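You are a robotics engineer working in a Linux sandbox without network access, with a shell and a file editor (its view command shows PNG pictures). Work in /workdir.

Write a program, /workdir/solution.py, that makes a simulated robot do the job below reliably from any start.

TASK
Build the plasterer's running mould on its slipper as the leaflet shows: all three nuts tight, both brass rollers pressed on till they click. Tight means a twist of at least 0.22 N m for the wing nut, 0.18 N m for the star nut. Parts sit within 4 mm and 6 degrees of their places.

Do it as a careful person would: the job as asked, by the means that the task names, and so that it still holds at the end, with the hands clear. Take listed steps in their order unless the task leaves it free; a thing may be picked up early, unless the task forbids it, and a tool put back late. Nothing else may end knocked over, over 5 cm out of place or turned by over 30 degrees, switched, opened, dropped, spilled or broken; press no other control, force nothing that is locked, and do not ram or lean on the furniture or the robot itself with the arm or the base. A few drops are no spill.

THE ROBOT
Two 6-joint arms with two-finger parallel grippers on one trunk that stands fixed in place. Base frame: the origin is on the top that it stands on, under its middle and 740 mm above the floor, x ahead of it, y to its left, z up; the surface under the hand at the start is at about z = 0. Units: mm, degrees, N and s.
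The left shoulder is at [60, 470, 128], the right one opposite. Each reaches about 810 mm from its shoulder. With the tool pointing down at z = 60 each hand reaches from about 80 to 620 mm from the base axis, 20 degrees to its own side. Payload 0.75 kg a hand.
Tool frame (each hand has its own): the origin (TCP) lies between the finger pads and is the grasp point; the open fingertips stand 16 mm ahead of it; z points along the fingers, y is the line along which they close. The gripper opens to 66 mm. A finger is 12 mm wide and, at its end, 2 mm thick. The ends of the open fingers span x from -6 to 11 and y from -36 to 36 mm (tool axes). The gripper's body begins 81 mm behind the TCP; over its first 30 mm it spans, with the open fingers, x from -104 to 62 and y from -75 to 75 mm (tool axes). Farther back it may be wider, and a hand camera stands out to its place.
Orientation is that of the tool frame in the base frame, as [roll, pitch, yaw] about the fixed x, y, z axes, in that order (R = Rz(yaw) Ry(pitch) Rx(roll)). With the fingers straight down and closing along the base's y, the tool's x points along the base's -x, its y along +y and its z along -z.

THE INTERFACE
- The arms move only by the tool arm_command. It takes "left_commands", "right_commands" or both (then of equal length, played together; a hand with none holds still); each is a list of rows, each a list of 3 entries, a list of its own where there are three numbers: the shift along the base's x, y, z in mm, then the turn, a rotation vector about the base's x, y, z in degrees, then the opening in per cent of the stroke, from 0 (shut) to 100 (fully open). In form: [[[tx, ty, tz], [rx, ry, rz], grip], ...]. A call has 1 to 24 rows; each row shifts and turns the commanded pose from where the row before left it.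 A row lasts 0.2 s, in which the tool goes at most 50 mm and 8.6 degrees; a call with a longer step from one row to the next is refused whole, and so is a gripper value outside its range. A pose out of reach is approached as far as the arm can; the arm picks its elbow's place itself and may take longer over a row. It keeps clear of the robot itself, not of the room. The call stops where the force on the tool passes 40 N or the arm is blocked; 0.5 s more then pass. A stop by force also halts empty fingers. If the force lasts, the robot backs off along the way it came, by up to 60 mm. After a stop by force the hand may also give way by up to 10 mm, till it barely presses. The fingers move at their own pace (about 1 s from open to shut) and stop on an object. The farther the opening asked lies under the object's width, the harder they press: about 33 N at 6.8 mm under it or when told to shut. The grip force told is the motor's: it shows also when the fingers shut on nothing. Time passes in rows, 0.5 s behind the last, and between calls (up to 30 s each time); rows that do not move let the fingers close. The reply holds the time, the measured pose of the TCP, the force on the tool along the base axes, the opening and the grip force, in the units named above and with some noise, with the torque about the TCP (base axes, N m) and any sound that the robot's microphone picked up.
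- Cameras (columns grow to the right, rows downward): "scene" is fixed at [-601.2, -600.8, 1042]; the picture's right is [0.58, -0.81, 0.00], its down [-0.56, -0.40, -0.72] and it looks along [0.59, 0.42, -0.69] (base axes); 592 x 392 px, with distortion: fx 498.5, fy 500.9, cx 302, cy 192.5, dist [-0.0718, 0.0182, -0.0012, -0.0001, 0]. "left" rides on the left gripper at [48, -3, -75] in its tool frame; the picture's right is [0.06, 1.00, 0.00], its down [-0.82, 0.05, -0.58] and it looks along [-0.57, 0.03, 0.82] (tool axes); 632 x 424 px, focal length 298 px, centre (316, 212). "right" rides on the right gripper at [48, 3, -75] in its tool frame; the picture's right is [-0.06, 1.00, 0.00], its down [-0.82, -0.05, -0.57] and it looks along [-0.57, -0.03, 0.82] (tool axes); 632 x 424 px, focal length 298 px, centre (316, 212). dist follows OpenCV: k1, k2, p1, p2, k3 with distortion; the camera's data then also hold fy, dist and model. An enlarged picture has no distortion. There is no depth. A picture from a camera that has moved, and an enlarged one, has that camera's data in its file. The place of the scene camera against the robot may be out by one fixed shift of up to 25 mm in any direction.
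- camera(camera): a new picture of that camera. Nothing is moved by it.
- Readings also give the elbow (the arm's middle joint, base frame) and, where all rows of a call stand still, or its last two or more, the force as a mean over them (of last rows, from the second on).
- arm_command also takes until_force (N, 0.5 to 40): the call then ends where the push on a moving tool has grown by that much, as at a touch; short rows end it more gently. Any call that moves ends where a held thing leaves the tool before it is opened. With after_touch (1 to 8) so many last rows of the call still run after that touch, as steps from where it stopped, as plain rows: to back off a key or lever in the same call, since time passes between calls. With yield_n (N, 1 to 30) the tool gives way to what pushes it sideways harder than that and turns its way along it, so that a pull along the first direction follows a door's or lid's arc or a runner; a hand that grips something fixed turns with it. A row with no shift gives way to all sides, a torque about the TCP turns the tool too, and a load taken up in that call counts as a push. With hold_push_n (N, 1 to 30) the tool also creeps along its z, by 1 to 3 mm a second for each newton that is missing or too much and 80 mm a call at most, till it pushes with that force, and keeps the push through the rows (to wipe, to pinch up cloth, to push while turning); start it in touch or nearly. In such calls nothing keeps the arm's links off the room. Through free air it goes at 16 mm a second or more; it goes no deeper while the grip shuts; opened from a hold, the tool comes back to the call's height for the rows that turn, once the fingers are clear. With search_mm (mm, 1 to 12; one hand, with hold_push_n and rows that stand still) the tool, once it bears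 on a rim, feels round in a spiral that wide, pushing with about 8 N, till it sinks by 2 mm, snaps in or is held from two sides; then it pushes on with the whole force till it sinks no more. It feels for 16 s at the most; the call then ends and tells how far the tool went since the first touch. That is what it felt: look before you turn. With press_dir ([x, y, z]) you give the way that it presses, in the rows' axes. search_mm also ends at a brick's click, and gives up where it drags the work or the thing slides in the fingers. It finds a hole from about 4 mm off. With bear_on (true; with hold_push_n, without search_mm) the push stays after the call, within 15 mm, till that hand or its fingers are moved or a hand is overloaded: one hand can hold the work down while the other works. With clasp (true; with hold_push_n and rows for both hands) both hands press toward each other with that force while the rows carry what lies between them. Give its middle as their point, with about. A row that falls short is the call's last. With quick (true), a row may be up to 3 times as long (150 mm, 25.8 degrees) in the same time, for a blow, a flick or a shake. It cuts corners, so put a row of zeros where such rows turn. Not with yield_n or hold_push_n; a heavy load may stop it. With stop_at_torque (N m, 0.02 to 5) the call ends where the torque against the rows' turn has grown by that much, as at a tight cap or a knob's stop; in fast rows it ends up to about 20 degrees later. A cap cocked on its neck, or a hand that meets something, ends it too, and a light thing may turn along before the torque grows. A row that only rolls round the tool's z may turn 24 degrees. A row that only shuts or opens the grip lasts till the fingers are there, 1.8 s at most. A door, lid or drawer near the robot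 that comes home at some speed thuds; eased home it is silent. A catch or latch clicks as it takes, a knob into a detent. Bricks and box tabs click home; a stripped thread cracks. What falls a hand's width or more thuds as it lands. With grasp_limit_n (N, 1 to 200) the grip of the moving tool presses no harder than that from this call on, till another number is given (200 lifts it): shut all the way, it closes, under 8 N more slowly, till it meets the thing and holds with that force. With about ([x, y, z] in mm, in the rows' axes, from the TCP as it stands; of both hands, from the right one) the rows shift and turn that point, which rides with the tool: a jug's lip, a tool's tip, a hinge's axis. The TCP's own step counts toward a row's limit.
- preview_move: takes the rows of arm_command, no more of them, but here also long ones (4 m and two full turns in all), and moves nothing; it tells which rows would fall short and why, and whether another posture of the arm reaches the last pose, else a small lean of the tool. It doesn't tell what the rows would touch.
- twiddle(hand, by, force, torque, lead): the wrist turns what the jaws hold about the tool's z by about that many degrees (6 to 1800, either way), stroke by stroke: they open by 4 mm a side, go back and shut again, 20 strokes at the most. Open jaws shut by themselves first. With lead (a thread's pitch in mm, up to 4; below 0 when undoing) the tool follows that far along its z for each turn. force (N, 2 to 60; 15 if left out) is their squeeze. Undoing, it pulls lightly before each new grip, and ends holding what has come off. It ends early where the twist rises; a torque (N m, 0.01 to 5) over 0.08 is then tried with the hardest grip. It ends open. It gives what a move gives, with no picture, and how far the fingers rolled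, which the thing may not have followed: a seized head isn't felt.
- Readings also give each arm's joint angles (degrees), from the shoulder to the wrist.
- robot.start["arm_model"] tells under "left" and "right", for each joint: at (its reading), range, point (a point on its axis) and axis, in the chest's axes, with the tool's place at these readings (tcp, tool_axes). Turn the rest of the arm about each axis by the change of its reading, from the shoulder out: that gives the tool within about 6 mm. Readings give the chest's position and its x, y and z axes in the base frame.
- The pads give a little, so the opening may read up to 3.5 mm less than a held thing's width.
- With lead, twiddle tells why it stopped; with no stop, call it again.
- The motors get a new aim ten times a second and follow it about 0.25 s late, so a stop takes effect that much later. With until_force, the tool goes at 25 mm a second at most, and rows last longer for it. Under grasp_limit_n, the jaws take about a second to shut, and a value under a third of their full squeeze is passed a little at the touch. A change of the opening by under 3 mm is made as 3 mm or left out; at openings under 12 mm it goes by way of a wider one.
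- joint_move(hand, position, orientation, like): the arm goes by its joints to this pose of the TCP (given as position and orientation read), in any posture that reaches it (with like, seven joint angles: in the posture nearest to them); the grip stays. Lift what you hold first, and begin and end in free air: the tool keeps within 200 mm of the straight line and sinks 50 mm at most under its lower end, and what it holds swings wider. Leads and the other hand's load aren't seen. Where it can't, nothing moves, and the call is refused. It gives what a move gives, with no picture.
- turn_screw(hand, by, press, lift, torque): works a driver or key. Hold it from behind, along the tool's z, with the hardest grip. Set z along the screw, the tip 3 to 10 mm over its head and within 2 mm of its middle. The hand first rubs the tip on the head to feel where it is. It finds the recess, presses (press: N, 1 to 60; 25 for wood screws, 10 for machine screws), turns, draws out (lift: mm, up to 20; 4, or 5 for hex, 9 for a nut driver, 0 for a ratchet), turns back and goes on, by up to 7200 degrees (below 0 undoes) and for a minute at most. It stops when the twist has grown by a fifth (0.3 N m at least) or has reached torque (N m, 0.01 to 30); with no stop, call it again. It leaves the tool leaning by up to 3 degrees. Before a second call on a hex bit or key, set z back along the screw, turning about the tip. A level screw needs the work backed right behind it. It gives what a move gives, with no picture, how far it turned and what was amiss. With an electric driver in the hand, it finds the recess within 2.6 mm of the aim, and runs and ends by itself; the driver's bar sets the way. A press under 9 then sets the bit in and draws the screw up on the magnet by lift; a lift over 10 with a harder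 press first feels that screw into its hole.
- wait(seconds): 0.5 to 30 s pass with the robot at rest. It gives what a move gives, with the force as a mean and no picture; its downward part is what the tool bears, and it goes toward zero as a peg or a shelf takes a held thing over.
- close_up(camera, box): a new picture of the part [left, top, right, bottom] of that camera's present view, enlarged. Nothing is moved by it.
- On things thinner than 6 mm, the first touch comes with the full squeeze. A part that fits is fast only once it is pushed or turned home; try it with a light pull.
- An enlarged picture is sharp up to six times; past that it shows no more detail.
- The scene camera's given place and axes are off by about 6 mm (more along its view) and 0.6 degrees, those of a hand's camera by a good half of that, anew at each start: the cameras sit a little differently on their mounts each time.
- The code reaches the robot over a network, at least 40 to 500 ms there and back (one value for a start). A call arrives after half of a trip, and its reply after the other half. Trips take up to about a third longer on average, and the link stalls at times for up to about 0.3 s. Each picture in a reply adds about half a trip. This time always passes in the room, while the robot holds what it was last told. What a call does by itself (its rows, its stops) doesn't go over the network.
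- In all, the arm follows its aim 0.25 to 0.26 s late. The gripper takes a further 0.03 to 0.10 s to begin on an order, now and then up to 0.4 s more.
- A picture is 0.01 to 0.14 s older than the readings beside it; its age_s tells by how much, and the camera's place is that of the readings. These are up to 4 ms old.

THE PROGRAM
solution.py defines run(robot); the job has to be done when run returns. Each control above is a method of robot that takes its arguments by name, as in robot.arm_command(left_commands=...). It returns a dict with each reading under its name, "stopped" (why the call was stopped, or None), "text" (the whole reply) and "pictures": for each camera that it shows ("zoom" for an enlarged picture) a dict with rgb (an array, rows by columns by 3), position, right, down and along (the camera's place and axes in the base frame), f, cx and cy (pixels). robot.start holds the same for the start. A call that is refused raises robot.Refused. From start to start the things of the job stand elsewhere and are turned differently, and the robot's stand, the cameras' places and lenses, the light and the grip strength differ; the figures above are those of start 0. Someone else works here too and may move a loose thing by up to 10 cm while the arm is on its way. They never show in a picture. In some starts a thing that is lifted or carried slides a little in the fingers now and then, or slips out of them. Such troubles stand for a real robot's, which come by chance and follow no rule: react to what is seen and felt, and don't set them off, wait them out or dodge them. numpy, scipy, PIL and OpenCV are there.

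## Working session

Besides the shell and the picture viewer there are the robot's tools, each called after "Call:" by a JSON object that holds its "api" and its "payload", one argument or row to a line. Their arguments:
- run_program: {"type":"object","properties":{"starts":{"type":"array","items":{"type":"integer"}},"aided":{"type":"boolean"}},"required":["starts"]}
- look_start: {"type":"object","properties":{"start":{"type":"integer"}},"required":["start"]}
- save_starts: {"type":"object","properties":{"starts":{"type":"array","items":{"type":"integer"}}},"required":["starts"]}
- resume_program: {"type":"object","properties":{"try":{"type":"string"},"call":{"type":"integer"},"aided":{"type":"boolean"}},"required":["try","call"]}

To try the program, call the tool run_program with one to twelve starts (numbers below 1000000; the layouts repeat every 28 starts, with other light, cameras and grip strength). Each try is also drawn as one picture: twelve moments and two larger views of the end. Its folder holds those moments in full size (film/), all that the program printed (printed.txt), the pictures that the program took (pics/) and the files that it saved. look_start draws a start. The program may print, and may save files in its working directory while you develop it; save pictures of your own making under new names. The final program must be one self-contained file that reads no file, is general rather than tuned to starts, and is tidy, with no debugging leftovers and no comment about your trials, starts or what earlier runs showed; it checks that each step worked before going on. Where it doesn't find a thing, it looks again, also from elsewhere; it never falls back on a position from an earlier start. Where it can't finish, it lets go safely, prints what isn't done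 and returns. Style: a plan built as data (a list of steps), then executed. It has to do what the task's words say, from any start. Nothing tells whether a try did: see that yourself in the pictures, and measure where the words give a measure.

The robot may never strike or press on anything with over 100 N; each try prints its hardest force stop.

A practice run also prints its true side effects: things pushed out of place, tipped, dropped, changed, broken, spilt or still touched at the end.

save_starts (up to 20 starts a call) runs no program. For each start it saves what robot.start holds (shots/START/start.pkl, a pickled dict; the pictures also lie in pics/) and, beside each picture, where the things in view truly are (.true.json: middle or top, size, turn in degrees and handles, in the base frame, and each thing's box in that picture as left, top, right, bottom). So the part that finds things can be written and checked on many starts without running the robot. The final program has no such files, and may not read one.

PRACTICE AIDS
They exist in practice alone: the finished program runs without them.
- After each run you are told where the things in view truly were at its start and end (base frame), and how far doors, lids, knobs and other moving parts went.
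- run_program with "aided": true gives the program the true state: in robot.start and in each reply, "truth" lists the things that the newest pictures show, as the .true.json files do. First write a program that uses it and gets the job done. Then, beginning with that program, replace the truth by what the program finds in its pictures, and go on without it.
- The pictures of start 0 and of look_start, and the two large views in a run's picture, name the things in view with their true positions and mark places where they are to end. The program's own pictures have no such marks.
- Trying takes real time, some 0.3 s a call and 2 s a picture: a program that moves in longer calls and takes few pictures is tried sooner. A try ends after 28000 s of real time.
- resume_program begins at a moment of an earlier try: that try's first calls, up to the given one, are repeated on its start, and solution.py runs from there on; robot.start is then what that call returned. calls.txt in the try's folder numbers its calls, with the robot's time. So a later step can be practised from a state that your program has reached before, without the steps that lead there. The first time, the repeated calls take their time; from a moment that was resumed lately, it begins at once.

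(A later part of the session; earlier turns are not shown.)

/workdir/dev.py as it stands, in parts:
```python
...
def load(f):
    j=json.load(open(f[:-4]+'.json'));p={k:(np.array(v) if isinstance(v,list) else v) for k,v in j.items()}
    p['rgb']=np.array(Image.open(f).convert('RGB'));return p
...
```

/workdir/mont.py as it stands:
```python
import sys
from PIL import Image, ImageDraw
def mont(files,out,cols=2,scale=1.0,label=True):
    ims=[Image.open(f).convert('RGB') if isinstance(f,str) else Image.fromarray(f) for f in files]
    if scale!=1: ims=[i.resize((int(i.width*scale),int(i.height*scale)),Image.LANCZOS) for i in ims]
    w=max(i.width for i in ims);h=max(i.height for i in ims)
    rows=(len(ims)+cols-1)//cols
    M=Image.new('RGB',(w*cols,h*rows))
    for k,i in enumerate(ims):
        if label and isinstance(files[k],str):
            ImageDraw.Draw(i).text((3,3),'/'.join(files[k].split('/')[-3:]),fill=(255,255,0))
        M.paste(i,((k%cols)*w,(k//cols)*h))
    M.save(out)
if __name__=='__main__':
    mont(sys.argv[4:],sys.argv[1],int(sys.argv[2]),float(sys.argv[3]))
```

```bash
cd /workdir && cat src/e_arm.py src/f_cell.py
```

```text
# ---------------------------------------------------------------- an arm

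OPEN = 66.1
JOINT_ERROR = (1.0, 1.0, 1.0, 2.5, 2.5, 2.5)
BASE_ERROR = (4.0, 3.0, 1.5)
DRIFT = np.array([0.8, 0.8, 0.8, 0.2, 0.2, 0.2])
MOUNT_ERROR = (3.5, 3.5, 3.5, 0.35, 0.35, 0.35)
HAND_SKIN, LINK_SKIN, FINGER_SKIN = skin(HAND, 14), skin(LINK, 24), skin(finger_shape(0), 7)


def reading(reply, side):
    axes = Rotation.from_euler("xyz", reply[side + "_orientation"], degrees=True).as_matrix()
    return pose(reply[side + "_position"], axes)


class Arm:
    """An arm: where it truly is for its readings, and how to get it somewhere in spite of its friction."""

    def __init__(self, cell, side):
        self.cell, self.side, self.belief = cell, side, cell.belief
        self.sign = 1 if side == "left" else -1
        self.shoulder = np.array([60.0, 470.0 * self.sign, 128.0])
        self.errors = np.zeros(15)
        self.slots = self.belief.enrol(self, np.r_[JOINT_ERROR, BASE_ERROR, DRIFT])
        start = cell.robot.start
        self.read = reading(start, side)
        self.q = inverse(self.shoulder, self.read)
        self.aim, self.sag = self.q.copy(), np.zeros(6)
        self.opening = self.grip = OPEN
        self.load = None
        self.fingers = Body(self.belief, "fingers", finger_shape(OPEN))
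        self.fingers.put(self, self.pose, np.zeros(6))
        self.view = Picture(start["pictures"][side])
        self.mount = inv(self.read) @ self.view.told
        self.camera = Body(self.belief, "camera", [])
        self.camera.put(self, self.pose @ self.mount, MOUNT_ERROR)

    def chain(self, q):
        T, points, axes = forward(self.shoulder + self.errors[6:9], q + self.errors[:6])
        return T @ nudge(self.errors[9:]), points, axes

    @property
    def pose(self):
        return self.chain(self.q)[0]

    def joints(self, T):
        """The readings at which the tool truly has this pose."""
        return inverse(self.shoulder + self.errors[6:9], T @ inv(nudge(self.errors[9:]))) - self.errors[:6]

    def rows(self):
        T, points, axes = self.chain(self.q)
        rows = np.zeros((6, len(self.belief.cov)))
        rows[:, self.slots] = np.c_[np.radians(np.c_[np.cross(points, axes), axes].T), np.eye(6)[:, :3], twists(T)]
        return rows

    def correct(self, step):
        self.errors += step

    def links(self, q):
        """The poses of the tool, the forearm and the upper arm."""
        T, points, axes = self.chain(q)
        poses = [T]
        for a, b in ((points[2], points[3]), (points[1], points[2])):
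            poses.append(pose(a, np.c_[unit(b - a), axes[1], np.cross(unit(b - a), axes[1])]))
        return poses

    def shapes(self):
        tool, forearm, upper = self.links(self.q)
        return [(self.fingers.solids, tool), (HAND, tool), (LINK, forearm), (LINK, upper)]

    def note(self, read, opening=None):
        """Take a new reading. What was learnt of the error near the last pose fades with the way gone."""
        step = step_of(inv(self.read) @ read)
        keep = np.exp(-norm(step[:3]) / 500 - norm(step[3:]) / 150)
        drift = slice(self.slots.stop - 6, self.slots.stop)
        self.errors[9:] *= keep
        self.belief.cov[drift] *= keep
        self.belief.cov[:, drift] *= keep
        self.belief.cov[drift, drift] += np.diag(DRIFT ** 2 * (1 - keep ** 2))
        self.read, self.q = read, inverse(self.shoulder, read)
        if opening is not None and opening != self.opening:
            self.opening, self.fingers.solids = opening, finger_shape(opening)

    def snap(self, box=None):
        robot = self.cell.robot
        reply = robot.camera(camera=self.side) if box is None else robot.close_up(camera=self.side, box=box)
        picture = Picture(reply["pictures"][self.side if box is None else "zoom"])
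        self.note(picture.told @ inv(self.mount))
        return picture

    def send(self, rows, **options):
        """Play (shift, turn) rows at the present grip; gives the last reply."""
        share = float(np.clip(100 * self.grip / OPEN, 0, 100))
        rows = [[[float(v) for v in shift], [float(v) for v in spin], share] for shift, spin in rows]
        for first in range(0, len(rows), 24):
            reply = self.cell.call("arm_command", **{self.side + "_commands": rows[first:first + 24]}, **options)
            if reply["stopped"]:
                break
        if reply["stopped"] or "hold_push_n" in options:
            self.aim = self.q + self.sag
        return reply

    def pause(self, rows=1, **options):
        return self.send([(np.zeros(3), np.zeros(3))] * rows, **options)

    def set_grip(self, width, **options):
        self.grip = width
        return self.pause(**options)

    def play(self):
        """How far each joint trails its aim by friction, in degrees."""
        out = norm(self.read[:2, 3] - self.shoulder[:2])
        return np.array([0.18, 0.15 + 0.0013 * out, 0.38, 0.22, 0.22, 0.13])

    def follow(self, path, pace=30.0, free=True, **options):
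        """Go through joint readings, leading each joint by its friction. Free moves teach the joints' sag."""
        last, aims, way, play = self.q, [self.aim], np.zeros(6), self.play()
        for q in path:
            going = np.abs(q - last) > 0.04
            way = np.where(going, np.sign(q - last), way)
            last = np.where(going, q, last)
            aims.append(np.where(way != 0, q + self.sag + way * play, self.aim))
        poses = [forward(self.shoulder, aims[0])[0]]
        for a, b in zip(aims, aims[1:]):
            count = int(np.abs(b - a).max() > 0.005)
            new = []
            while count:
                new = [forward(self.shoulder, a + (b - a) * k / count)[0] for k in range(1, count + 1)]
                steps = np.array([step_of(inv(A) @ B) for A, B in zip(poses[-1:] + new, new)])
                excess = max(np.linalg.norm(steps[:, :3], axis=1).max() / pace, np.linalg.norm(steps[:, 3:], axis=1).max() / 8.3)
                if excess <= 1:
                    break
                count = int(count * excess) + 1
            poses += new
        self.aim = aims[-1]
        before = poses[max(len(poses) - 2, 0)]
        easing = (0.55, 0.87) if norm(before[:3, 3] - poses[-1][:3, 3]) > 14 else ()
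        poses = (poses[:-1] or poses) + [blend(before, poses[-1], share) for share in easing] + poses[-1:]
        reply = self.send([(B[:3, 3] - A[:3, 3], turn_of(B[:3, :3] @ A[:3, :3].T)) for A, B in zip(poses, poses[1:])], **options)
        if free and not reply["stopped"]:
            self.sag += 0.8 * np.clip(path[-1] - self.q, -3, 3) * (way != 0)
        return reply

    def straight(self, T, spacing=8.0):
        """Joint readings along the straight way to a pose."""
        start = self.pose
        step = step_of(inv(start) @ T)
        count = int(max(norm(step[:3]) / spacing, norm(step[3:]) / 6)) + 1
        return [np.clip(self.joints(blend(start, T, k / count)), JOINT_LOW, JOINT_HIGH) for k in range(1, count + 1)]

    def line(self, T, pace=12.0, **options):
        return self.follow(self.straight(T, 0.8 * pace), pace + 8, **options)

    def settle(self, T, within=0.8, point=(0, 0, 8), tries=6):
        """Ease a point of the tool's frame to where the pose has it; tells whether it got there."""
        for left in range(tries, -1, -1):
            miss = at(T, point) - at(self.pose, point)
            if norm(miss * (1, 1, 0.6)) < within and norm(turn_of(T[:3, :3] @ self.pose[:3, :3].T)) < 0.5 + within:
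                return True
            if left:
                self.line(T)
        return False


# ---------------------------------------------------------------- the work cell

class Trouble(Exception):
    """A step didn't go as planned."""


SHAPES = {"slipper": slipper_shape(), "stock": stock_shape(), "template": template_shape(), "brace": brace_shape(),
          "washer": washer_shape(), "wing nut": wing_shape(), "star nut": star_shape(), "roller": roller_shape(),
          "tray": tray_shape(), "socket": socket_shape(), "hanger": hanger_shape(), "leaflet": leaflet_shape()}
SKINS = {kind: skin(solids, 7) for kind, solids in SHAPES.items() if kind != "leaflet"}
PAIRED = ("brace", "washer", "wing nut", "roller")
TRUNK = (trunk_shape(), np.eye(4))


class Cell:
    """The robot among the things: looking at them, and moving between them without touching any."""

    def __init__(self, robot):
        self.robot, self.belief, self.rng = robot, Belief(), np.random.default_rng(0)
        self.left, self.right = self.arms = Arm(self, "left"), Arm(self, "right")
        self.things = [Body(self.belief, kind, solids) for kind, solids in SHAPES.items()
                       for _ in range(2 if kind in PAIRED else 1)]
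        for arm in self.arms:
            self.fit(arm.view, arm, arm.fingers)

    def all(self, kind):
        return [thing for thing in self.things if thing.name == kind]

    def one(self, kind):
        return self.all(kind)[0]

    def other(self, arm):
        return self.right if arm is self.left else self.left

    def call(self, control, **arguments):
        reply = getattr(self.robot, control)(**arguments)
        for arm in self.arms:
            arm.note(reading(reply, arm.side), reply[arm.side + "_opening"])
        return reply

    def around(self, arm, *skip):
        """The shapes of all that is in an arm's way."""
        return ([thing.shape for thing in self.things if thing.known and thing not in skip]
                + self.other(arm).shapes() + [TRUNK])

    # ---- looking

    def measure(self, picture, arm, thing):
        others = self.around(arm, thing) + ([] if thing is arm.fingers else [arm.fingers.shape])
        spread = self.belief.spread(thing, arm.camera)
        return match(picture, arm.camera.pose, thing.shape, others, spread, self.rng), spread

    def fit(self, picture, arm, thing, least=0.45):
        """Learn a thing's pose from a picture. True if it is seen, False if it is missed, None if it is out of sight."""
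        found, spread = self.measure(picture, arm, thing)
        if found is None:
            return None
        if found.quality >= least:
            self.belief.learn(thing, arm.camera, spread, found.step, found.weight)
        return found.quality >= least

    def frame(self, arm, points):
        """The box of a hand camera's view round some points; None where enlarging would gain little."""
        p = at(inv(arm.camera.pose), points)
        size = arm.view.size.astype(float)
        pixels = arm.view.project(arm.camera.pose, points)[0]
        share = max((np.ptp(pixels, axis=0) / size).max() * 1.25, arm.view.f / np.median(p[:, 2]) / 5.5, 1 / 6)
        if share > 0.8 or p[:, 2].min() < 20:
            return None
        middle = np.clip((pixels.min(0) + pixels.max(0)) / 2, size * share / 2, size * (1 - share / 2))
        return [int(v) for v in np.r_[middle - size * share / 2, middle + size * share / 2]]

    def look(self, arm, things, points=None):
        """Take a picture, enlarged round the points if given, and fit the things in it in turn."""
        picture = arm.snap(None if points is None else self.frame(arm, points))
        return {thing: self.fit(picture, arm, thing) for thing in things if thing.known}

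    # ---- keeping clear

    def room(self, arm, path, obstacles, opening=None, load=None, within=25.0):
        """The least gaps that an arm keeps along joint readings: that of fingers and load, and that of the rest."""
        fingers = FINGER_SKIN + np.outer(np.sign(FINGER_SKIN[:, 1] + 1e-9), Y) * (arm.opening if opening is None else opening) / 2
        tips = np.vstack([fingers] + ([] if load is None else [load]))
        poses = [arm.links(q) for q in path]
        groups = (np.vstack([at(p[0], tips) for p in poses]),
                  np.vstack([at(p[0], HAND_SKIN) for p in poses] + [at(p[1], LINK_SKIN) for p in poses]))
        return np.array([min(gaps(points, obstacles, within).min(), points[:, 2].min()) for points in groups])

    def sweep(self, arm, a, b):
        count = int(np.abs((b - a) * (9, 9, 6, 5, 5, 2)).sum() / 14) + 2
        return np.linspace(a, b, count)

    def raised(self, arm, q):
        """Ways of getting higher from a posture: straight up, or by the shoulder alone."""
        T, ways = arm.chain(q)[0], [(0.0, q)]
        for rise in (25, 50, 80, 115, 155, 200, 260):
            up = arm.joints(moved(T, Z * rise))
            if joint_room(up) > -0.1 and np.abs(up - q).max() < 75:
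                ways.append((rise, up))
            swung = q - np.eye(6)[1] * np.degrees(rise / max(norm(T[:2, 3] - arm.shoulder[:2]), 200))
            if joint_room(swung) > -0.1:
                ways.append((1.3 * rise + 10, swung))
        return ways

    def route(self, arm, goal):
        """Joint readings that lead to the goal clear of everything, as low as can be; None if there are none."""
        obstacles = self.around(arm, arm.load)
        load = None if arm.load is None else at(arm.load.local, SKINS[arm.load.name])
        start = np.clip(arm.q, JOINT_LOW, JOINT_HIGH)
        wanted = np.array([14.0, 16.0])
        ends = [np.minimum(self.room(arm, [q], obstacles, load=load) - 1.5, wanted) for q in (start, goal)]
        known = {}

        def clear(a, b, least):
            key = (a.tobytes(), b.tobytes(), least.tobytes())
            if key not in known:
                steps = self.sweep(arm, a, b)
                known[key] = all((self.room(arm, steps[k::4], obstacles, load=load, within=16) >= least).all()
                                 for k in (2, 0, 1, 3) if len(steps) > k)
            return known[key]

        pairs = sorted(((ra + rb, a, b) for ra, a in self.raised(arm, start) for rb, b in self.raised(arm, goal)),
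                       key=lambda pair: pair[0])
        for margin in (wanted, 0.4 * wanted):
            for rise, a, b in pairs:
                least = np.minimum(margin, np.minimum(ends[0] if a is start else margin, ends[1] if b is goal else margin))
                if norm((b - a) * (9, 9, 6, 5, 5, 2)) > 90:
                    least = np.maximum(least, 0.6 * margin)
                if clear(start, a, np.minimum(ends[0], margin)) and clear(b, goal, np.minimum(ends[1], margin)) and clear(a, b, least):
                    return [a, b, goal]
        for _ in range(150):
            _, a, b = pairs[self.rng.integers(len(pairs))]
            via = np.clip((a + b) / 2 + self.rng.normal(size=6) * (15, 15, 20, 25, 25, 25) - (0, 12, 0, 0, 0, 0), JOINT_LOW, JOINT_HIGH)
            least = np.minimum(0.5 * wanted, np.minimum(*ends))
            if all(clear(p, q, least) for p, q in ((start, a), (b, goal), (a, via), (via, b))):
                return [a, via, b, goal]
        return None

    def travel(self, arm, T):
        goal = np.clip(arm.joints(T), JOINT_LOW, JOINT_HIGH)
        path = self.route(arm, goal)
        if path is None and not self.parked(self.other(arm)):
            self.park(self.other(arm))
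            path = self.route(arm, goal)
        if path is None:
            raise Trouble("the %s arm has no clear way" % arm.side)
        reply = arm.follow(path)
        if reply["stopped"] or norm(arm.pose[:3, 3] - T[:3, 3]) > 25:
            raise Trouble("the %s arm was held up on its way: %s" % (arm.side, reply["stopped"]))

    def home(self, arm):
        return pose((330, 400 * arm.sign, 260), downward(-30 * arm.sign))

    def parked(self, arm):
        return norm(arm.pose[:3, 3] - self.home(arm)[:3, 3]) < 40

    def park(self, arm):
        if not self.parked(arm):
            path = self.route(arm, arm.joints(self.home(arm)))
            if path is None:
                raise Trouble("the %s arm can't get out of the way" % arm.side)
            arm.follow(path)

    def reaches(self, arm, T):
        """Whether the robot itself finds a pose within reach and clear of its own body."""
        aim, goal = forward(arm.shoulder, arm.aim)[0], arm.joints(T)
        poses = [aim] + [forward(arm.shoulder, q)[0] for q in np.linspace(arm.aim, goal, 9)[1:]]
        rows = [[[float(v) for v in B[:3, 3] - A[:3, 3]], [float(v) for v in turn_of(B[:3, :3] @ A[:3, :3].T)], 100.0]
                for A, B in zip(poses, poses[1:])]
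        return "row 8" not in self.robot.preview_move(**{arm.side + "_commands": rows})["text"]

    def viewpoints(self, arm, points, distance, slopes=(25, 40, 55, 70, 85), liking=lambda ray: 0.0):
        """Tool poses from which a hand's camera sees some points, the best first."""
        points = np.atleast_2d(points)
        middle, obstacles, rated = points.mean(0), self.around(arm, arm.load), []
        for heading in range(0, 360, 15):
            for slope in slopes:
                ray = turn(Z * heading) @ turn(Y * slope) @ X
                for far in (distance, 1.3 * distance):
                    for axes, cost in ((downward(heading, slope - 55), 0.0), (downward(heading + 180, 125 - slope), 0.3)):
                        T = pose(middle - far * ray - axes @ arm.camera.local[:3, 3], axes)
                        q = arm.joints(T)
                        if joint_room(q) > 1 and q[2] > 30 and T[2, 3] > 35:
                            cost += far / distance + np.abs(q - arm.q).max() / 300 + abs(q[3]) / 150 - liking(ray)
                            rated.append((cost, len(rated), T, q))
        best = []
        for cost, _, T, q in sorted(rated)[:90]:
            eye = at(T, arm.camera.local[:3, 3])
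            depth = cast(obstacles + [(arm.fingers.solids, T)], eye, unit(points - eye))[0]
            hidden = (depth < np.linalg.norm(points - eye, axis=1) - 14).mean()
            if hidden < 0.7 and self.room(arm, [q], obstacles).min() >= 20:
                best.append((cost + 4 * hidden, len(best), T))
            if len(best) >= 12:
                break
        return [T for _, _, T in sorted(best)]

    def go_and_see(self, arm, points, distance, **wishes):
        for T in self.viewpoints(arm, points, distance, **wishes)[:4]:
            if self.route(arm, arm.joints(T)) is not None and self.reaches(arm, T):
                self.travel(arm, T)
                arm.pause(2)
                return True
        return False
```

```bash
cd /workdir && cat devhooks.py exp1.py
```

```text
# ================================================================ development only
import pickle, time, sys, os, traceback
from PIL import Image
np.set_printoptions(precision=1, suppress=True, linewidth=200)
LOGF = open('log.txt', 'w')
STATE = dict(calls=0, pic=0, time=0.0, truth=None, fits=[])
def log(*a):
    print('[%d %.0fs]' % (STATE['calls'], STATE['time']), *a, file=LOGF, flush=True)
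class Counted:
    def __init__(s, r): s.r = r; s.start = r.start; s.Refused = r.Refused
    def __getattr__(s, n):
        f = getattr(s.r, n)
        def g(**k):
            STATE['calls'] += 1
            t0 = time.time(); r = f(**k); STATE['in_' + n] = STATE.get('in_' + n, 0) + time.time() - t0; STATE['time'] = r.get('time', STATE['time'])
            if r.get('truth'): STATE['truth'] = r['truth']
            if r.get('pictures'): STATE['pic'] = STATE['calls']; STATE['raw'] = list(r['pictures'].values())[0]
            extra = {a: b for a, b in k.items() if 'commands' not in a}
            if n not in ('camera', 'close_up', 'preview_move'):
                lines = [l for l in r['text'].split('\n') if l and not l.startswith(('left_', 'right_', 'left joints', 'right joints', 'time', 'chest', 'truth'))]
                if r['stopped'] or lines or (extra and n != 'wait'): log(n, extra, 'stopped:', r['stopped'], ' | '.join(lines)[:400])
            if n == 'preview_move' and 'short' in r['text']: log('preview', r['text'][:200])
            return r
        return g
_measure = Cell.measure
def measure(self, picture, arm, thing):
    found, spread = _measure(self, picture, arm, thing)
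    if found is not None:
        log('  fit', STATE['pic'], arm.side, thing.name, 'q %.2f n %d' % (found.quality, found.count), 'step', found.step, 'sd', np.sqrt(np.diag(spread)))
        others = self.around(arm, thing) + ([] if thing is arm.fingers else [arm.fingers.shape])
        T = thing.pose @ nudge(found.step)
        o = Outline(picture, arm.camera.pose, (thing.solids, T), others, 5)
        os.makedirs('ov', exist_ok=True)
        if not hasattr(picture, 'ov'): picture.ov = picture.rgb.copy()
        if len(o.points):
            off, w = find_edges(picture, o, 3)
            for p, a, b in zip(o.pixels, off, w):
                cv2.circle(picture.ov, tuple(int(v) for v in np.round(p * 8)), 7, (0, 255, 255) if b > .25 and abs(a) < 1.2 else (255, 0, 255), -1, cv2.LINE_AA, 3)
        Image.fromarray(picture.ov).save('ov/%04d_%s.jpg' % (STATE['pic'], arm.side), quality=88)
        STATE['fits'].append(dict(pic=STATE['pic'], side=arm.side, kind=thing.name, T=T, cam=arm.camera.pose, q=found.quality, opening=arm.opening, tool=arm.pose,
                                  others=[(t.name, t.pose) for t in self.things if t.known and t is not thing], arm2=(self.other(arm).opening, self.other(arm).links(self.other(arm).q))))
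    return found, spread
Cell.measure = measure
def from_truth(cell, truth):
    used = []
    def place(kind, T, sd=(3, 3, .1, .05, .05, 1.5)):
        t = [t for t in cell.all(kind) if t not in used][0]; used.append(t); t.put(None, T, sd)
    place('tray', flat(40, -300), (1, 1, .1, .05, .05, .3)); place('socket', flat(215, 195), (1, 1, .1, .05, .05, .3)); place('hanger', flat(175, 315), (1, 1, .1, .05, .05, .3))
    place('stock', flat(215, 195, 22), (1, 1, .5, .5, .3, .5)); place('template', flat(175, 315, 14), (1, 1, .5, .5, .5, 1))
    for t in truth:
        n = t['name']; x, y, z = t['centre']; h = t['yaw'] + 90
        for kind in ('slipper', 'brace', 'roller', 'leaflet'):
            if kind in n: place(kind, flat(x, y, 0, h), (1, 1, .1, .05, .05, .7))
        if 'star' in n: place('star nut', flat(x, y, 0, h), (1, 1, .1, .05, .05, 3))
        if 'wing' in n: place('wing nut', flat(x, y, 8, h), (1, 1, .1, .05, .05, 2))
        if 'washer' in n:
            peg = np.array([12, -260 if y > -300 else -340]); d = unit(np.r_[peg - (x, y), 0.])
            place('washer', pose((x, y, z - .5), turn(np.cross(d, Z) * t['tilt'])) @ pose((0, 0, -2.5)), (1, 1, .5, .05 + t['tilt'] / 8, .05 + t['tilt'] / 8, .1))
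def checkpoint(obj, name):
    cell = obj if isinstance(obj, Cell) else obj.cell
    r = cell.robot; cell.robot = None
    pickle.dump((obj, STATE['calls']), open('ck_%04d.pkl' % STATE['calls'], 'wb')); cell.robot = r
    log('CHECKPOINT', name)
def restore(robot, path):
    obj, STATE['calls'] = pickle.load(open(path, 'rb'))
    cell = obj if isinstance(obj, Cell) else obj.cell
    cell.robot = robot
    for t in cell.things: t.solids = SHAPES[t.name]
    return obj
def finish():
    log({k: round(v) for k, v in STATE.items() if k.startswith('in_')}, 'cpu', round(time.process_time()))
    pickle.dump(STATE['fits'], open('fits.pkl', 'wb'))
_m = sys.modules['devmod'] = type(sys)('devmod')
for _k, _v in list(globals().items()):
    if isinstance(_v, type) and _v.__module__ == __name__: _v.__module__ = 'devmod'; setattr(_m, _k, _v)
def run(robot):
    robot=Counted(robot);t0=time.time()
    c=Cell(robot);from_truth(c,robot.start['truth']);L,R=c.arms
    S,K=c.one('slipper'),c.one('stock')
    try:
        for A in c.arms:
            log(A.side,'mount',step_of(inv(A.mount)@A.camera.local))
            for k in range(2):
                c.go_and_see(A,at(S.pose,[[0,100*A.sign*(1-k),22]]),260,slopes=(55,70),liking=lambda r:(r[0] if k else -r[0])*1.)
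                c.look(A,[S]+[t for t in c.things if t is not S and t.name!='leaflet']);log('err',A.errors)
            c.park(A)
        checkpoint(c,'seen')
        # accuracy of positioning
        for A in c.arms:
            for i in range(3):
                T=pose(at(S.pose,[42,107*A.sign,100]),downward(-90*A.sign+20*i))
                c.travel(A,moved(T,Z*40));log('travel miss',T[:3,3]+Z*40-A.pose[:3,3])
                for d in (25,0,0,0,0):
                    A.line(moved(T,Z*d));log('  miss',T[:3,3]+Z*d-A.pose[:3,3],turn_of(T[:3,:3]@A.pose[:3,:3].T))
                c.look(A,[S])
                A.line(moved(T,Z*-15));log('  down miss',T[:3,3]-Z*15-A.pose[:3,3]);A.line(moved(T,Z*40))
            # stiffness
            A.set_grip(0);T=pose(at(S.pose,[0,70*A.sign,22+15.5]),downward(-90*A.sign))
            c.travel(A,moved(T,Z*40));A.settle(moved(T,Z*10));c.look(A,[S]);T=pose(at(S.pose,[0,70*A.sign,22+15.5]),downward(-90*A.sign))
            for d in (4,2,0,-2,-4,-7,-10,-15,-20,-10,0,5):
                r=A.follow([A.joints(moved(T,Z*d))],free=d>0);r=A.pause(2);log('press',d,A.pose[:3,3]-T[:3,3],r[A.side+'_force'])
                if d in(-2,-20): c.look(A,[S])
            A.line(moved(T,Z*50));A.set_grip(OPEN);c.park(A)
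    except Exception: log(traceback.format_exc())
    finish();print('real',time.time()-t0)
```

View /workdir/start0/pics/000_scene.png

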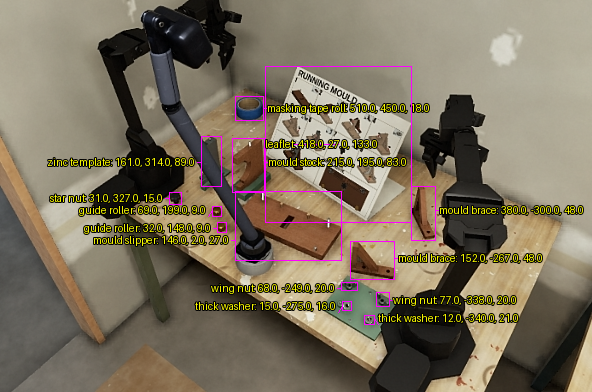

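```bash
cd /workdir && ls v | head -100; ls runs; cat shots/0/pics/000_scene.true.json | python3 -c "
import json,sys
d=json.load(sys.stdin)
for t in (d if isinstance(d,list) else d['things']): print(t)
"; cat runs/010_start2/log.txt | head -60
```

```text
a.png
b.png
002_start0
003_start2
004_start2
005_start2
006_start0
006_start10
006_start2
007_start2
007_start5
007_start9
008_start0
009_start2
010_start2
{'name': 'mould slipper', 'centre': [146.0, 2.0, 27.0], 'size': [280.0, 116.0, 53.0], 'yaw': -84.0, 'tilt': 0, 'foot_top_z': [0.0, 53.0], 'box': [235, 191, 341, 260]}
{'name': 'mould stock', 'centre': [215.0, 195.0, 83.0], 'size': [18.0, 110.0, 158.0], 'yaw': -90.0, 'tilt': 0, 'foot_top_z': [4.0, 162.0], 'box': [232, 138, 264, 192]}
{'name': 'zinc template', 'centre': [161.0, 314.0, 89.0], 'size': [21.0, 81.0, 149.0], 'yaw': -90.0, 'tilt': 0, 'foot_top_z': [14.0, 163.0], 'box': [201, 136, 221, 186]}
{'name': 'mould brace', 'centre': [152.0, -267.0, 48.0], 'size': [112.0, 28.0, 95.0], 'yaw': -66.0, 'tilt': 0, 'foot_top_z': [0.0, 95.0], 'box': [350, 241, 394, 279]}
{'name': 'thick washer', 'centre': [15.0, -275.0, 16.0], 'size': [21.0, 21.0, 5.0], 'yaw': -93.0, 'tilt': 32, 'foot_top_z': [7.0, 25.0], 'box': [342, 301, 351, 310]}
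{'name': 'mould brace', 'centre': [380.0, -300.0, 48.0], 'size': [112.0, 28.0, 95.0], 'yaw': -133.0, 'tilt': 0, 'foot_top_z': [0.0, 95.0], 'box': [411, 186, 435, 240]}
{'name': 'thick washer', 'centre': [12.0, -340.0, 21.0], 'size': [21.0, 21.0, 5.0], 'yaw': -90.0, 'tilt': 0, 'foot_top_z': [18.0, 23.0], 'box': [364, 315, 374, 324]}
{'name': 'wing nut', 'centre': [68.0, -249.0, 20.0], 'size': [42.0, 15.0, 23.0], 'yaw': -59.0, 'tilt': 0, 'foot_top_z': [8.0, 31.0], 'box': [341, 282, 357, 290]}
{'name': 'guide roller', 'centre': [69.0, 199.0, 9.0], 'size': [24.0, 24.0, 18.0], 'yaw': -110.0, 'tilt': 0, 'foot_top_z': [0.0, 18.0], 'box': [212, 206, 221, 216]}
{'name': 'wing nut', 'centre': [77.0, -338.0, 20.0], 'size': [42.0, 15.0, 23.0], 'yaw': -109.0, 'tilt': 0, 'foot_top_z': [8.0, 31.0], 'box': [376, 292, 389, 306]}
{'name': 'guide roller', 'centre': [32.0, 148.0, 9.0], 'size': [24.0, 24.0, 18.0], 'yaw': -111.0, 'tilt': 0, 'foot_top_z': [0.0, 18.0], 'box': [217, 222, 226, 232]}
{'name': 'star nut', 'centre': [31.0, 327.0, 15.0], 'size': [34.0, 29.0, 29.0], 'yaw': -90.0, 'tilt': 0, 'foot_top_z': [0.0, 29.0], 'box': [169, 192, 181, 204]}
{'name': 'masking tape roll', 'centre': [510.0, 450.0, 18.0], 'size': [96.0, 96.0, 36.0], 'yaw': -90.0, 'tilt': 0, 'foot_top_z': [0.0, 36.0], 'box': [235, 96, 263, 120]}
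{'name': 'leaflet', 'centre': [418.0, 27.0, 133.0], 'size': [420.0, 193.0, 265.0], 'yaw': -98.0, 'tilt': 0, 'foot_top_z': [0.0, 265.0], 'box': [265, 66, 411, 222]}
[0 0s]   fit 0 left fingers q 1.00 n 237 step [-6.5  2.1  1.1  0.2  0.1 -0.1] sd [3.5 3.5 3.5 0.4 0.4 0.4]
[0 0s]   fit 0 right fingers q 0.90 n 248 step [ 1.2 -0.6 -0.8 -0.2  0.1 -0.1] sd [3.5 3.5 3.5 0.4 0.4 0.4]
[0 0s] left mount [-1.9 -5.  -4.7 -0.1  0.1  0.2]
[4 7s]   fit 4 left slipper q 0.75 n 219 step [-15.2 -13.3   9.4  -2.9   2.2  -0.4] sd [18.3 17.9 12.3  2.9  2.5  2.8]
[4 7s]   fit 4 left stock q 0.99 n 177 step [-1.6  0.2 -2.  -0.4  0.1  0.7] sd [2.7 1.4 1.7 0.6 0.4 0.8]
[4 7s]   fit 4 left roller q 0.87 n 31 step [ 0.8  0.3 -0.1 -0.  -0.  -0.1] sd [1.3 1.4 0.7 0.2 0.2 0.8]
[4 7s]   fit 4 left socket q 0.77 n 160 step [ 0.3  1.2  0.1  0.  -0.   0. ] sd [1.3 1.2 0.7 0.2 0.2 0.4]
[4 7s]   fit 4 left hanger q 0.33 n 105 step [ 1.4 -1.1 -0.9 -0.1  0.  -0.2] sd [1.3 1.2 1.  0.2 0.2 0.4]
[4 7s] err [-0.2  0.5 -0.6  3.1  2.6 -0.8  1.7 -2.8  0.4  0.   0.2 -0.1  0.1  0.  -0. ]
[8 13s]   fit 8 left slipper q 0.82 n 243 step [ 0.7 -0.5 -0.6  0.2 -0.1  0.2] sd [1.9 2.  1.3 0.4 0.4 0.3]
[8 13s]   fit 8 left stock q 0.96 n 23 step [ 0.3 -0.2  0.3  0.  -0.1 -0. ] sd [0.7 0.8 0.9 0.3 0.3 0.3]
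[8 13s]   fit 8 left brace q 0.87 n 15 step [-1.3 -1.2  1.2 -0.1  0.1 -0.2] sd [2.1 1.2 0.9 0.2 0.3 0.7]
[8 13s]   fit 8 left brace q 0.95 n 223 step [ 0.3 -0.5 -0.3  0.1 -0.   0.4] sd [1.4 1.2 0.6 0.2 0.2 0.7]
[8 13s]   fit 8 left socket q 0.99 n 88 step [-0.4  0.2  0.1  0.   0.   0.2] sd [0.5 0.4 0.6 0.1 0.2 0.2]
[8 13s] err [-0.3  0.4 -0.5  3.2  2.5 -1.   2.  -2.   0.4  0.4  0.  -0.   0.  -0.   0.1]
[9 18s] right mount [ 0.9  0.4  1.3 -0.1 -0.2 -0. ]
[13 24s]   fit 13 right slipper q 0.87 n 240 step [-0.  -2.9 -1.2 -0.7 -0.1  0.5] sd [19.3 17.8 12.1  2.6  2.8  2.7]
[13 24s]   fit 13 right brace q 0.82 n 67 step [-0.9  0.3 -0.  -0.   0.1 -0.3] sd [1.2 0.8 1.2 0.2 0.3 0.6]
[13 24s]   fit 13 right brace q 0.88 n 213 step [ 0.  -0.4 -0.2  0.   0.   0. ] sd [0.7 0.8 0.8 0.2 0.3 0.4]
[13 24s]   fit 13 right star nut q 0.67 n 24 step [-0.1  1.1  1.   0.1  0.1 -0.5] sd [1.4 1.1 0.7 0.1 0.2 3. ]
[13 24s]   fit 13 right tray q 0.89 n 18 step [ 1.2 -3.4 -0.1  0.  -0.   0.2] sd [1.2 1.1 0.7 0.1 0.2 0.3]
[13 24s] err [-0.1 -0.1  0.2  0.4 -0.4  0.3 -1.1 -0.4 -0.1 -0.   0.1  0.   0.   0.   0. ]
[17 29s]   fit 17 right slipper q 0.88 n 238 step [ 0.5  0.6  1.3 -0.  -0.4  0.1] sd [2.  2.4 1.4 0.4 0.4 0.3]
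[17 29s]   fit 17 right stock q 0.82 n 207 step [ 0.1 -0.   0.5  0.1  0.3  0. ] sd [0.6 0.5 0.8 0.2 0.3 0.3]
[17 29s]   fit 17 right template q 0.92 n 37 step [ 0.3  0.1  0.2 -0.  -0.   0. ] sd [1.3 1.1 0.8 0.5 0.5 1. ]
[17 29s]   fit 17 right socket q 0.94 n 97 step [-0.   0.1  0.   0.   0.   0. ] sd [0.4 0.4 0.4 0.1 0.2 0.2]
[17 29s]   fit 17 right hanger q 0.54 n 35 step [ 0.5  0.1  0.   0.   0.  -0. ] sd [1.2 1.1 0.5 0.1 0.2 0.3]
[17 29s] err [-0.1 -0.1  0.3  0.5 -0.4  0.3 -0.7  0.1 -0.2 -0.   0.1  0.3  0.   0.1  0. ]
[18 34s] CHECKPOINT seen
[19 38s] travel miss [ 0.8 -3.6  3.1]
[20 39s]   miss [0.8 0.4 1.4] [-0.1  0.1 -0.2]
[21 40s]   miss [0.  0.4 0.6] [-0.1 -0.   0.2]
[22 41s]   miss [ 1.1 -0.1  0.7] [ 0.3 -0.1  0. ]
[23 41s]   miss [ 0.5 -0.6  0.7] [-0.1 -0.1  0. ]
[24 42s]   miss [-0.2 -0.2  0.5] [-0.1 -0.1  0. ]
[25 42s]   fit 25 left slipper q 0.73 n 238 step [ 0.6  0.1 -0.3  0.1 -0.1  0.1] sd [1.1 1.1 1.1 0.3 0.3 0.3]
[26 44s]   down miss [-0.2  0.8 -1.5]
[28 47s] travel miss [ 0.9  1.  -0.3]
[29 48s]   miss [ 0.8  0.5 -0.4] [-0.   0.  -0.3]
[30 49s]   miss [-1.   0.2  0.2] [-0.  -0.1 -0. ]
[31 50s]   miss [-0.4 -0.3  0.1] [ 0.   0.1 -0. ]
[32 50s]   miss [ 0.6 -0.2  0.3] [-0.  -0.1  0.2]
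[33 51s]   miss [ 0.4 -0.5  0.7] [-0.4  0.   0. ]
[34 51s]   fit 34 left slipper q 0.67 n 236 step [ 0.3 -0.  -0.1 -0.  -0.1  0. ] sd [0.8 0.7 0.7 0.2 0.2 0.2]
[35 52s]   down miss [ 1.  -0.1  0.3]
[37 56s] travel miss [-2.9  1.3 -3.2]
[38 57s]   miss [0.7 0.2 1.1] [-0.2 -0.2  0. ]
[39 58s]   miss [0.3 0.8 0.3] [0.  0.  0.1]
[40 59s]   miss [-0.2  0.1  0.7] [-0.   0.2  0.2]
[41 59s]   miss [ 0.5 -0.4  0.2] [-0.2  0.1  0. ]
[42 60s]   miss [ 1.2  0.3 -0. ] [-0.1 -0.2 -0.1]
[43 60s]   fit 43 left slipper q 0.60 n 243 step [ 0.1 -0.1  0.   0.  -0.  -0. ] sd [0.8 0.7 0.7 0.2 0.2 0.2]
[44 62s]   down miss [-1.1 -1.1 -0.4]
[51 70s]   fit 51 left slipper q 0.85 n 137 step [ 0.9 -0.4 -0.2 -0.1 -0.   0. ] sd [0.9 0.9 0.9 0.2 0.2 0.2]
[53 72s] press 4 [ 0.2 -1.   4.6] [-0.1, -1.1, 0.8]
[55 74s] press 2 [-1.   1.7  0.5] [0.1, 1.3, 2.4]
[57 76s] press 0 [ 0.6 -0.8  0.4] [-0.8, -0.1, 8.7]
[59 78s] press -2 [ 0.6 -0.9  0.4] [-0.2, -0.1, 10.0]
[60 78s]   fit 60 left slipper q 0.95 n 121 step [-0.1 -0.2 -0.4 -0.  -0.   0. ] sd [0.4 0.4 0.4 0.1 0.2 0.1]
[62 80s] press -4 [ 0.7 -0.7  0.8] [0.2, 3.6, 12.4]
```

```bash
cd /workdir && ls runs/002_start0/pics runs/003_start2/pics | head -80; cat lay.py | head -30; python3 - <<'E'
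import json
for s in range(14):
    d=json.load(open(f'shots/{s}/pics/000_scene.true.json'))
    d=d if isinstance(d,list) else d['things']
    out=[]
    for t in d:
        n=t['name']
        if any(k in n for k in('stock','zinc','tape')):continue
        out.append('%s(%d,%d,%d%s)'%(n.split()[-1][:4] if 'nut' not in n else n[:4],t['centre'][0],t['centre'][1],(t['yaw']+90+180)%360-180,' t%d z%d'%(t['tilt'],t['centre'][2]) if 'washer' in n else ''))
    print(s,' '.join(sorted(out)))
E
```

```text
runs/002_start0/pics:
000_left.json
000_left.png
000_right.json
000_right.png
000_scene.json
000_scene.png
001_zoom.json
001_zoom.png
002_zoom.json
002_zoom.png
003_zoom.json
003_zoom.png
004_zoom.json
004_zoom.png
005_zoom.json
005_zoom.png
006_zoom.json
006_zoom.png
007_zoom.json
007_zoom.png
008_zoom.json
008_zoom.png
009_zoom.json
009_zoom.png
010_zoom.json
010_zoom.png

runs/003_start2/pics:
000_left.json
000_left.png
000_right.json
000_right.png
000_scene.json
000_scene.png
003_left.json
003_left.png
006_left.json
006_left.png
008_left.json
008_left.png
010_left.json
010_left.png
012_left.json
012_left.png
015_left.json
015_left.png
018_right.json
018_right.png
021_right.json
021_right.png
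023_right.json
023_right.png
025_right.json
025_right.png
028_right.json
028_right.png
030_right.json
030_right.png
032_right.json
032_right.png
exec(open('/workdir/dev2.py').read())
def need(p,sg,lim=75.5):
    n=np.array([np.sin(np.radians(lim)),sg*np.cos(np.radians(lim))]);d=-n@(np.array(p[:2])-(60,sg*470))
    return int(round(np.degrees(np.arcsin(np.clip(d/205,-1,1)))))
im=np.full((2*460,7*260,3),255,np.uint8)
for s in range(14):
    tr=json.load(open(f'shots/{s}/pics/000_scene.true.json'))['things'];o=f'{s:2d} '
    P=lambda x,y:(int((s%7)*260+(x+60)*.45),int((s//7)*460+(500-y)*.45))
    for t in tr:
        n=t['name'];c=t['centre'];h=t['yaw']+90
        T=flat(c[0],c[1],0,t['yaw']);a,b=t['size'][0]/2,t['size'][1]/2
        cv2.polylines(im,[np.array([P(*at(T,[i*a,j*b,0])[:2]) for i,j in((1,1),(1,-1),(-1,-1),(-1,1))])],True,(255,0,0) if 'roller' in n else (0,0,0))
        if 'slipper' in n:
            S=flat(c[0],c[1],0,h);o+=f"slip {c[0]:.0f},{c[1]:.0f},{h:.0f} star R{need(at(S,[12,0,0]),-1)} L{need(at(S,[12,0,0]),1)} studs R{need(at(S,[42,-107,0]),-1)} L{need(at(S,[42,107,0]),1)} pins R{need(at(S,[-50,-115,0]),-1)} L{need(at(S,[-50,115,0]),1)} | "
        if 'roller' in n or 'star' in n: o+=f"{n[:2]} {c[0]:.0f},{c[1]:.0f}:{need(c,1)} "
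        if 'leaflet' in n: o+=f"lf {c[0]:.0f},{c[1]:.0f},{h:.0f}"
    cv2.circle(im,P(0,0),20,(0,0,255));cv2.putText(im,str(s),P(-40,470),0,.6,(0,0,0))
    for sg in(1,-1): cv2.line(im,P(60,sg*470),P(60+600*.25,sg*(470-600*.968)),(0,200,0));cv2.circle(im,P(60,sg*470),45,(0,0,255))
    print(o)
Image.fromarray(im).save('v/a.png')
0 brac(152,-267,24) brac(380,-300,-43) leaf(418,27,-8) roll(32,148,-21) roll(69,199,-20) slip(146,2,6) star(31,327,0) wash(12,-340,0 t0 z21) wash(15,-275,-3 t32 z16) wing(68,-249,31) wing(77,-338,-19)
1 brac(200,-229,-6) brac(267,-263,-12) leaf(458,-152,12) roll(-36,197,17) roll(43,166,-10) slip(178,-1,-20) star(67,316,-29) wash(12,-260,0 t0 z21) wash(32,-313,-7 t0 z11) wing(63,-256,9) wing(80,-323,-6)
2 brac(177,-349,-2) brac(256,-340,-27) leaf(485,-46,4) roll(-2,285,14) roll(136,157,2) slip(212,-24,16) star(-5,228,27) wash(16,-320,2 t0 z11) wash(23,-282,-11 t0 z11) wing(67,-329,-8) wing(81,-267,29)
3 brac(172,-272,-12) brac(289,-260,-2) leaf(478,-107,-8) roll(120,224,-13) roll(173,240,39) slip(159,7,-11) star(37,264,35) wash(26,-300,4 t0 z11) wash(28,-340,2 t32 z16) wing(65,-340,-4) wing(68,-263,11)
4 brac(187,-315,3) brac(296,-346,1) leaf(486,-107,-3) roll(115,202,-3) roll(53,220,7) slip(169,-57,-14) star(167,393,-11) wash(27,-289,-3 t0 z11) wash(27,-341,8 t34 z16) wing(70,-267,13) wing(83,-328,-11)
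5 brac(133,-307,10) brac(201,-327,-16) leaf(480,-161,-5) roll(101,123,-1) roll(99,267,-19) slip(216,-59,-6) star(12,298,-25) wash(12,-260,0 t0 z21) wash(15,-323,-21 t31 z16) wing(61,-337,-24) wing(80,-251,15)
6 brac(150,-311,18) brac(314,-196,-1) roll(22,157,-15) roll(76,143,-13) slip(197,2,11) star(68,345,-18) wash(12,-260,0 t0 z21) wash(12,-340,0 t0 z21) wing(58,-325,-28) wing(82,-248,22)
7 brac(150,-349,37) brac(241,-349,-11) leaf(449,-73,-15) roll(-13,189,0) roll(121,198,18) slip(156,-38,5) star(41,281,18) wash(12,-279,0 t0 z11) wash(12,-340,0 t0 z21) wing(59,-261,27) wing(72,-341,-11)
8 brac(144,-257,26) brac(309,-280,-11) roll(-18,130,31) roll(142,264,0) slip(198,-28,9) star(-37,208,-2) wash(29,-323,-2 t0 z11) wing(59,-254,14) wing(75,-326,-25)
9 brac(144,-322,-15) brac(226,-350,-23) leaf(475,11,5) roll(127,255,-23) roll(31,179,0) slip(137,-26,5) star(5,329,14) wash(12,-340,0 t0 z21) wash(47,-266,2 t0 z11) wing(65,-330,16) wing(82,-261,5)
10 brac(164,-344,12) brac(241,-318,0) leaf(458,-107,-11) roll(113,199,15) roll(155,153,17) slip(216,-32,15) star(113,250,12) wash(12,-260,0 t0 z21) wash(12,-318,2 t0 z11) wing(53,-270,24) wing(76,-333,-12)
11 brac(155,-284,-12) brac(275,-241,-18) leaf(430,39,-3) roll(75,92,23) roll(87,237,-10) slip(198,6,-10) star(27,252,-29) wash(12,-275,3 t36 z16) wash(27,-326,6 t0 z11) wing(64,-331,-7) wing(77,-247,20)
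12 brac(186,-294,14) brac(317,-322,-14) leaf(445,-7,5) roll(115,124,14) roll(12,208,21) slip(199,-59,9) star(51,312,-15) wash(12,-340,0 t0 z21) wash(29,-281,-7 t0 z11) wing(62,-334,-6) wing(75,-263,29)
13 brac(134,-330,6) brac(343,-318,11) roll(-14,219,-20) roll(7,129,-29) slip(184,-43,-2) star(76,209,-34) wash(12,-260,0 t0 z21) wash(8,-305,-5 t0 z11) wing(51,-260,1) wing(66,-346,-26)
```

```bash
cd /workdir && python3 mont.py v/a.png 3 0.7 runs/002_start0/pics/00[1-9]_zoom.png && python3 -c "
from PIL import Image; print(Image.open('/workdir/v/a.png').size)"
```

```text
(1242, 825)
```

View /workdir/v/a.png

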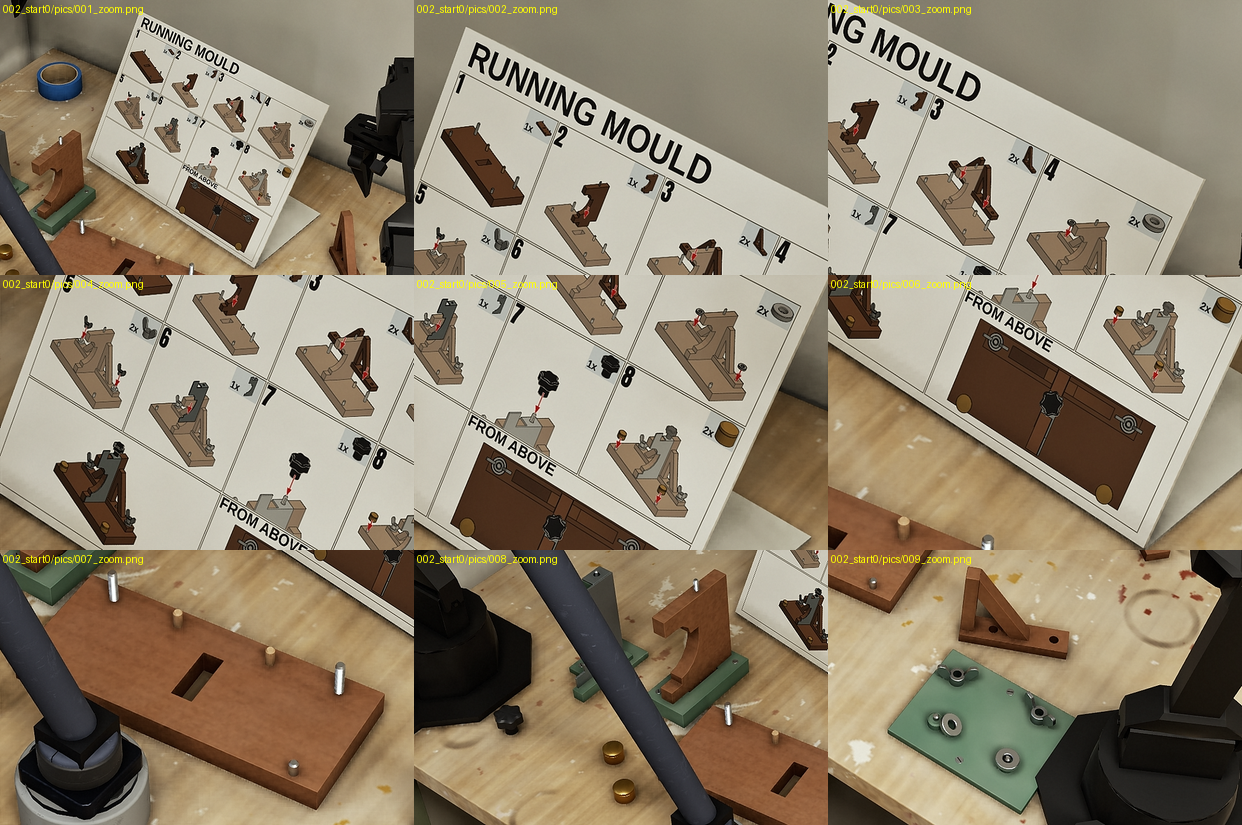

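```bash
cd /workdir && for d in runs/006_* runs/007_*; do echo $d $(stat -c %y $d/pics/000_scene.png | cut -c12-19) $(ls -t $d/pics/*.png | head -1 | xargs stat -c %y | cut -c12-19) $(stat -c %y $d/printed.txt | cut -c12-19); done; ls runs/010_start2; sed -n 1,25p runs/010_start2/calls.txt | cut -c1-150; grep -v fit runs/010_start2/log.txt | grep -i "stop" | head -5
```

```text
runs/006_start0 00:00:00 00:00:00 06:17:39
runs/006_start10 00:00:00 00:00:00 06:17:43
runs/006_start2 00:00:00 00:00:00 06:20:13
runs/007_start2 00:00:00 00:00:00 06:24:49
runs/007_start5 00:00:00 00:00:00 06:24:51
runs/007_start9 00:00:00 00:00:00 06:24:48
calls.txt
ck_0018.pkl
film
film.png
fits.pkl
log.txt
ov
pics
printed.txt
solution.py
1 1.0 s preview_move
2 6.1 s arm_command
3 7.1 s arm_command
4 7.1 s camera
5 8.6 s preview_move
6 11.9 s arm_command
7 12.8 s arm_command
8 12.9 s camera
9 17.8 s arm_command
10 18.1 s preview_move
11 23.2 s arm_command
12 24.1 s arm_command
13 24.2 s camera
14 25.0 s preview_move
15 28.3 s arm_command
16 29.3 s arm_command
17 29.3 s camera
18 33.6 s arm_command
19 37.7 s arm_command
20 38.7 s arm_command
21 39.9 s arm_command
22 40.6 s arm_command
23 41.4 s arm_command
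24 42.2 s arm_command
25 42.2 s camera
[130 151s] arm_command {} stopped: stopped in row 1 (right hand): the force on the tool passed its limit at 45 N (the readings are from after the stop); the commanded pose is now the measured one stops so far: 1, the hardest at 45 N | stopped in row 1 (right hand): the force on the tool passed its limit at 45 N (the readings are from after the stop); the commanded pose is now the measured one
[131 152s] arm_command {} stopped: None stops so far: 1, the hardest at 45 N
[133 153s] arm_command {} stopped: None stops so far: 1, the hardest at 45 N
[134 154s] arm_command {} stopped: None stops so far: 1, the hardest at 45 N
[135 155s] arm_command {} stopped: None stops so far: 1, the hardest at 45 N
```

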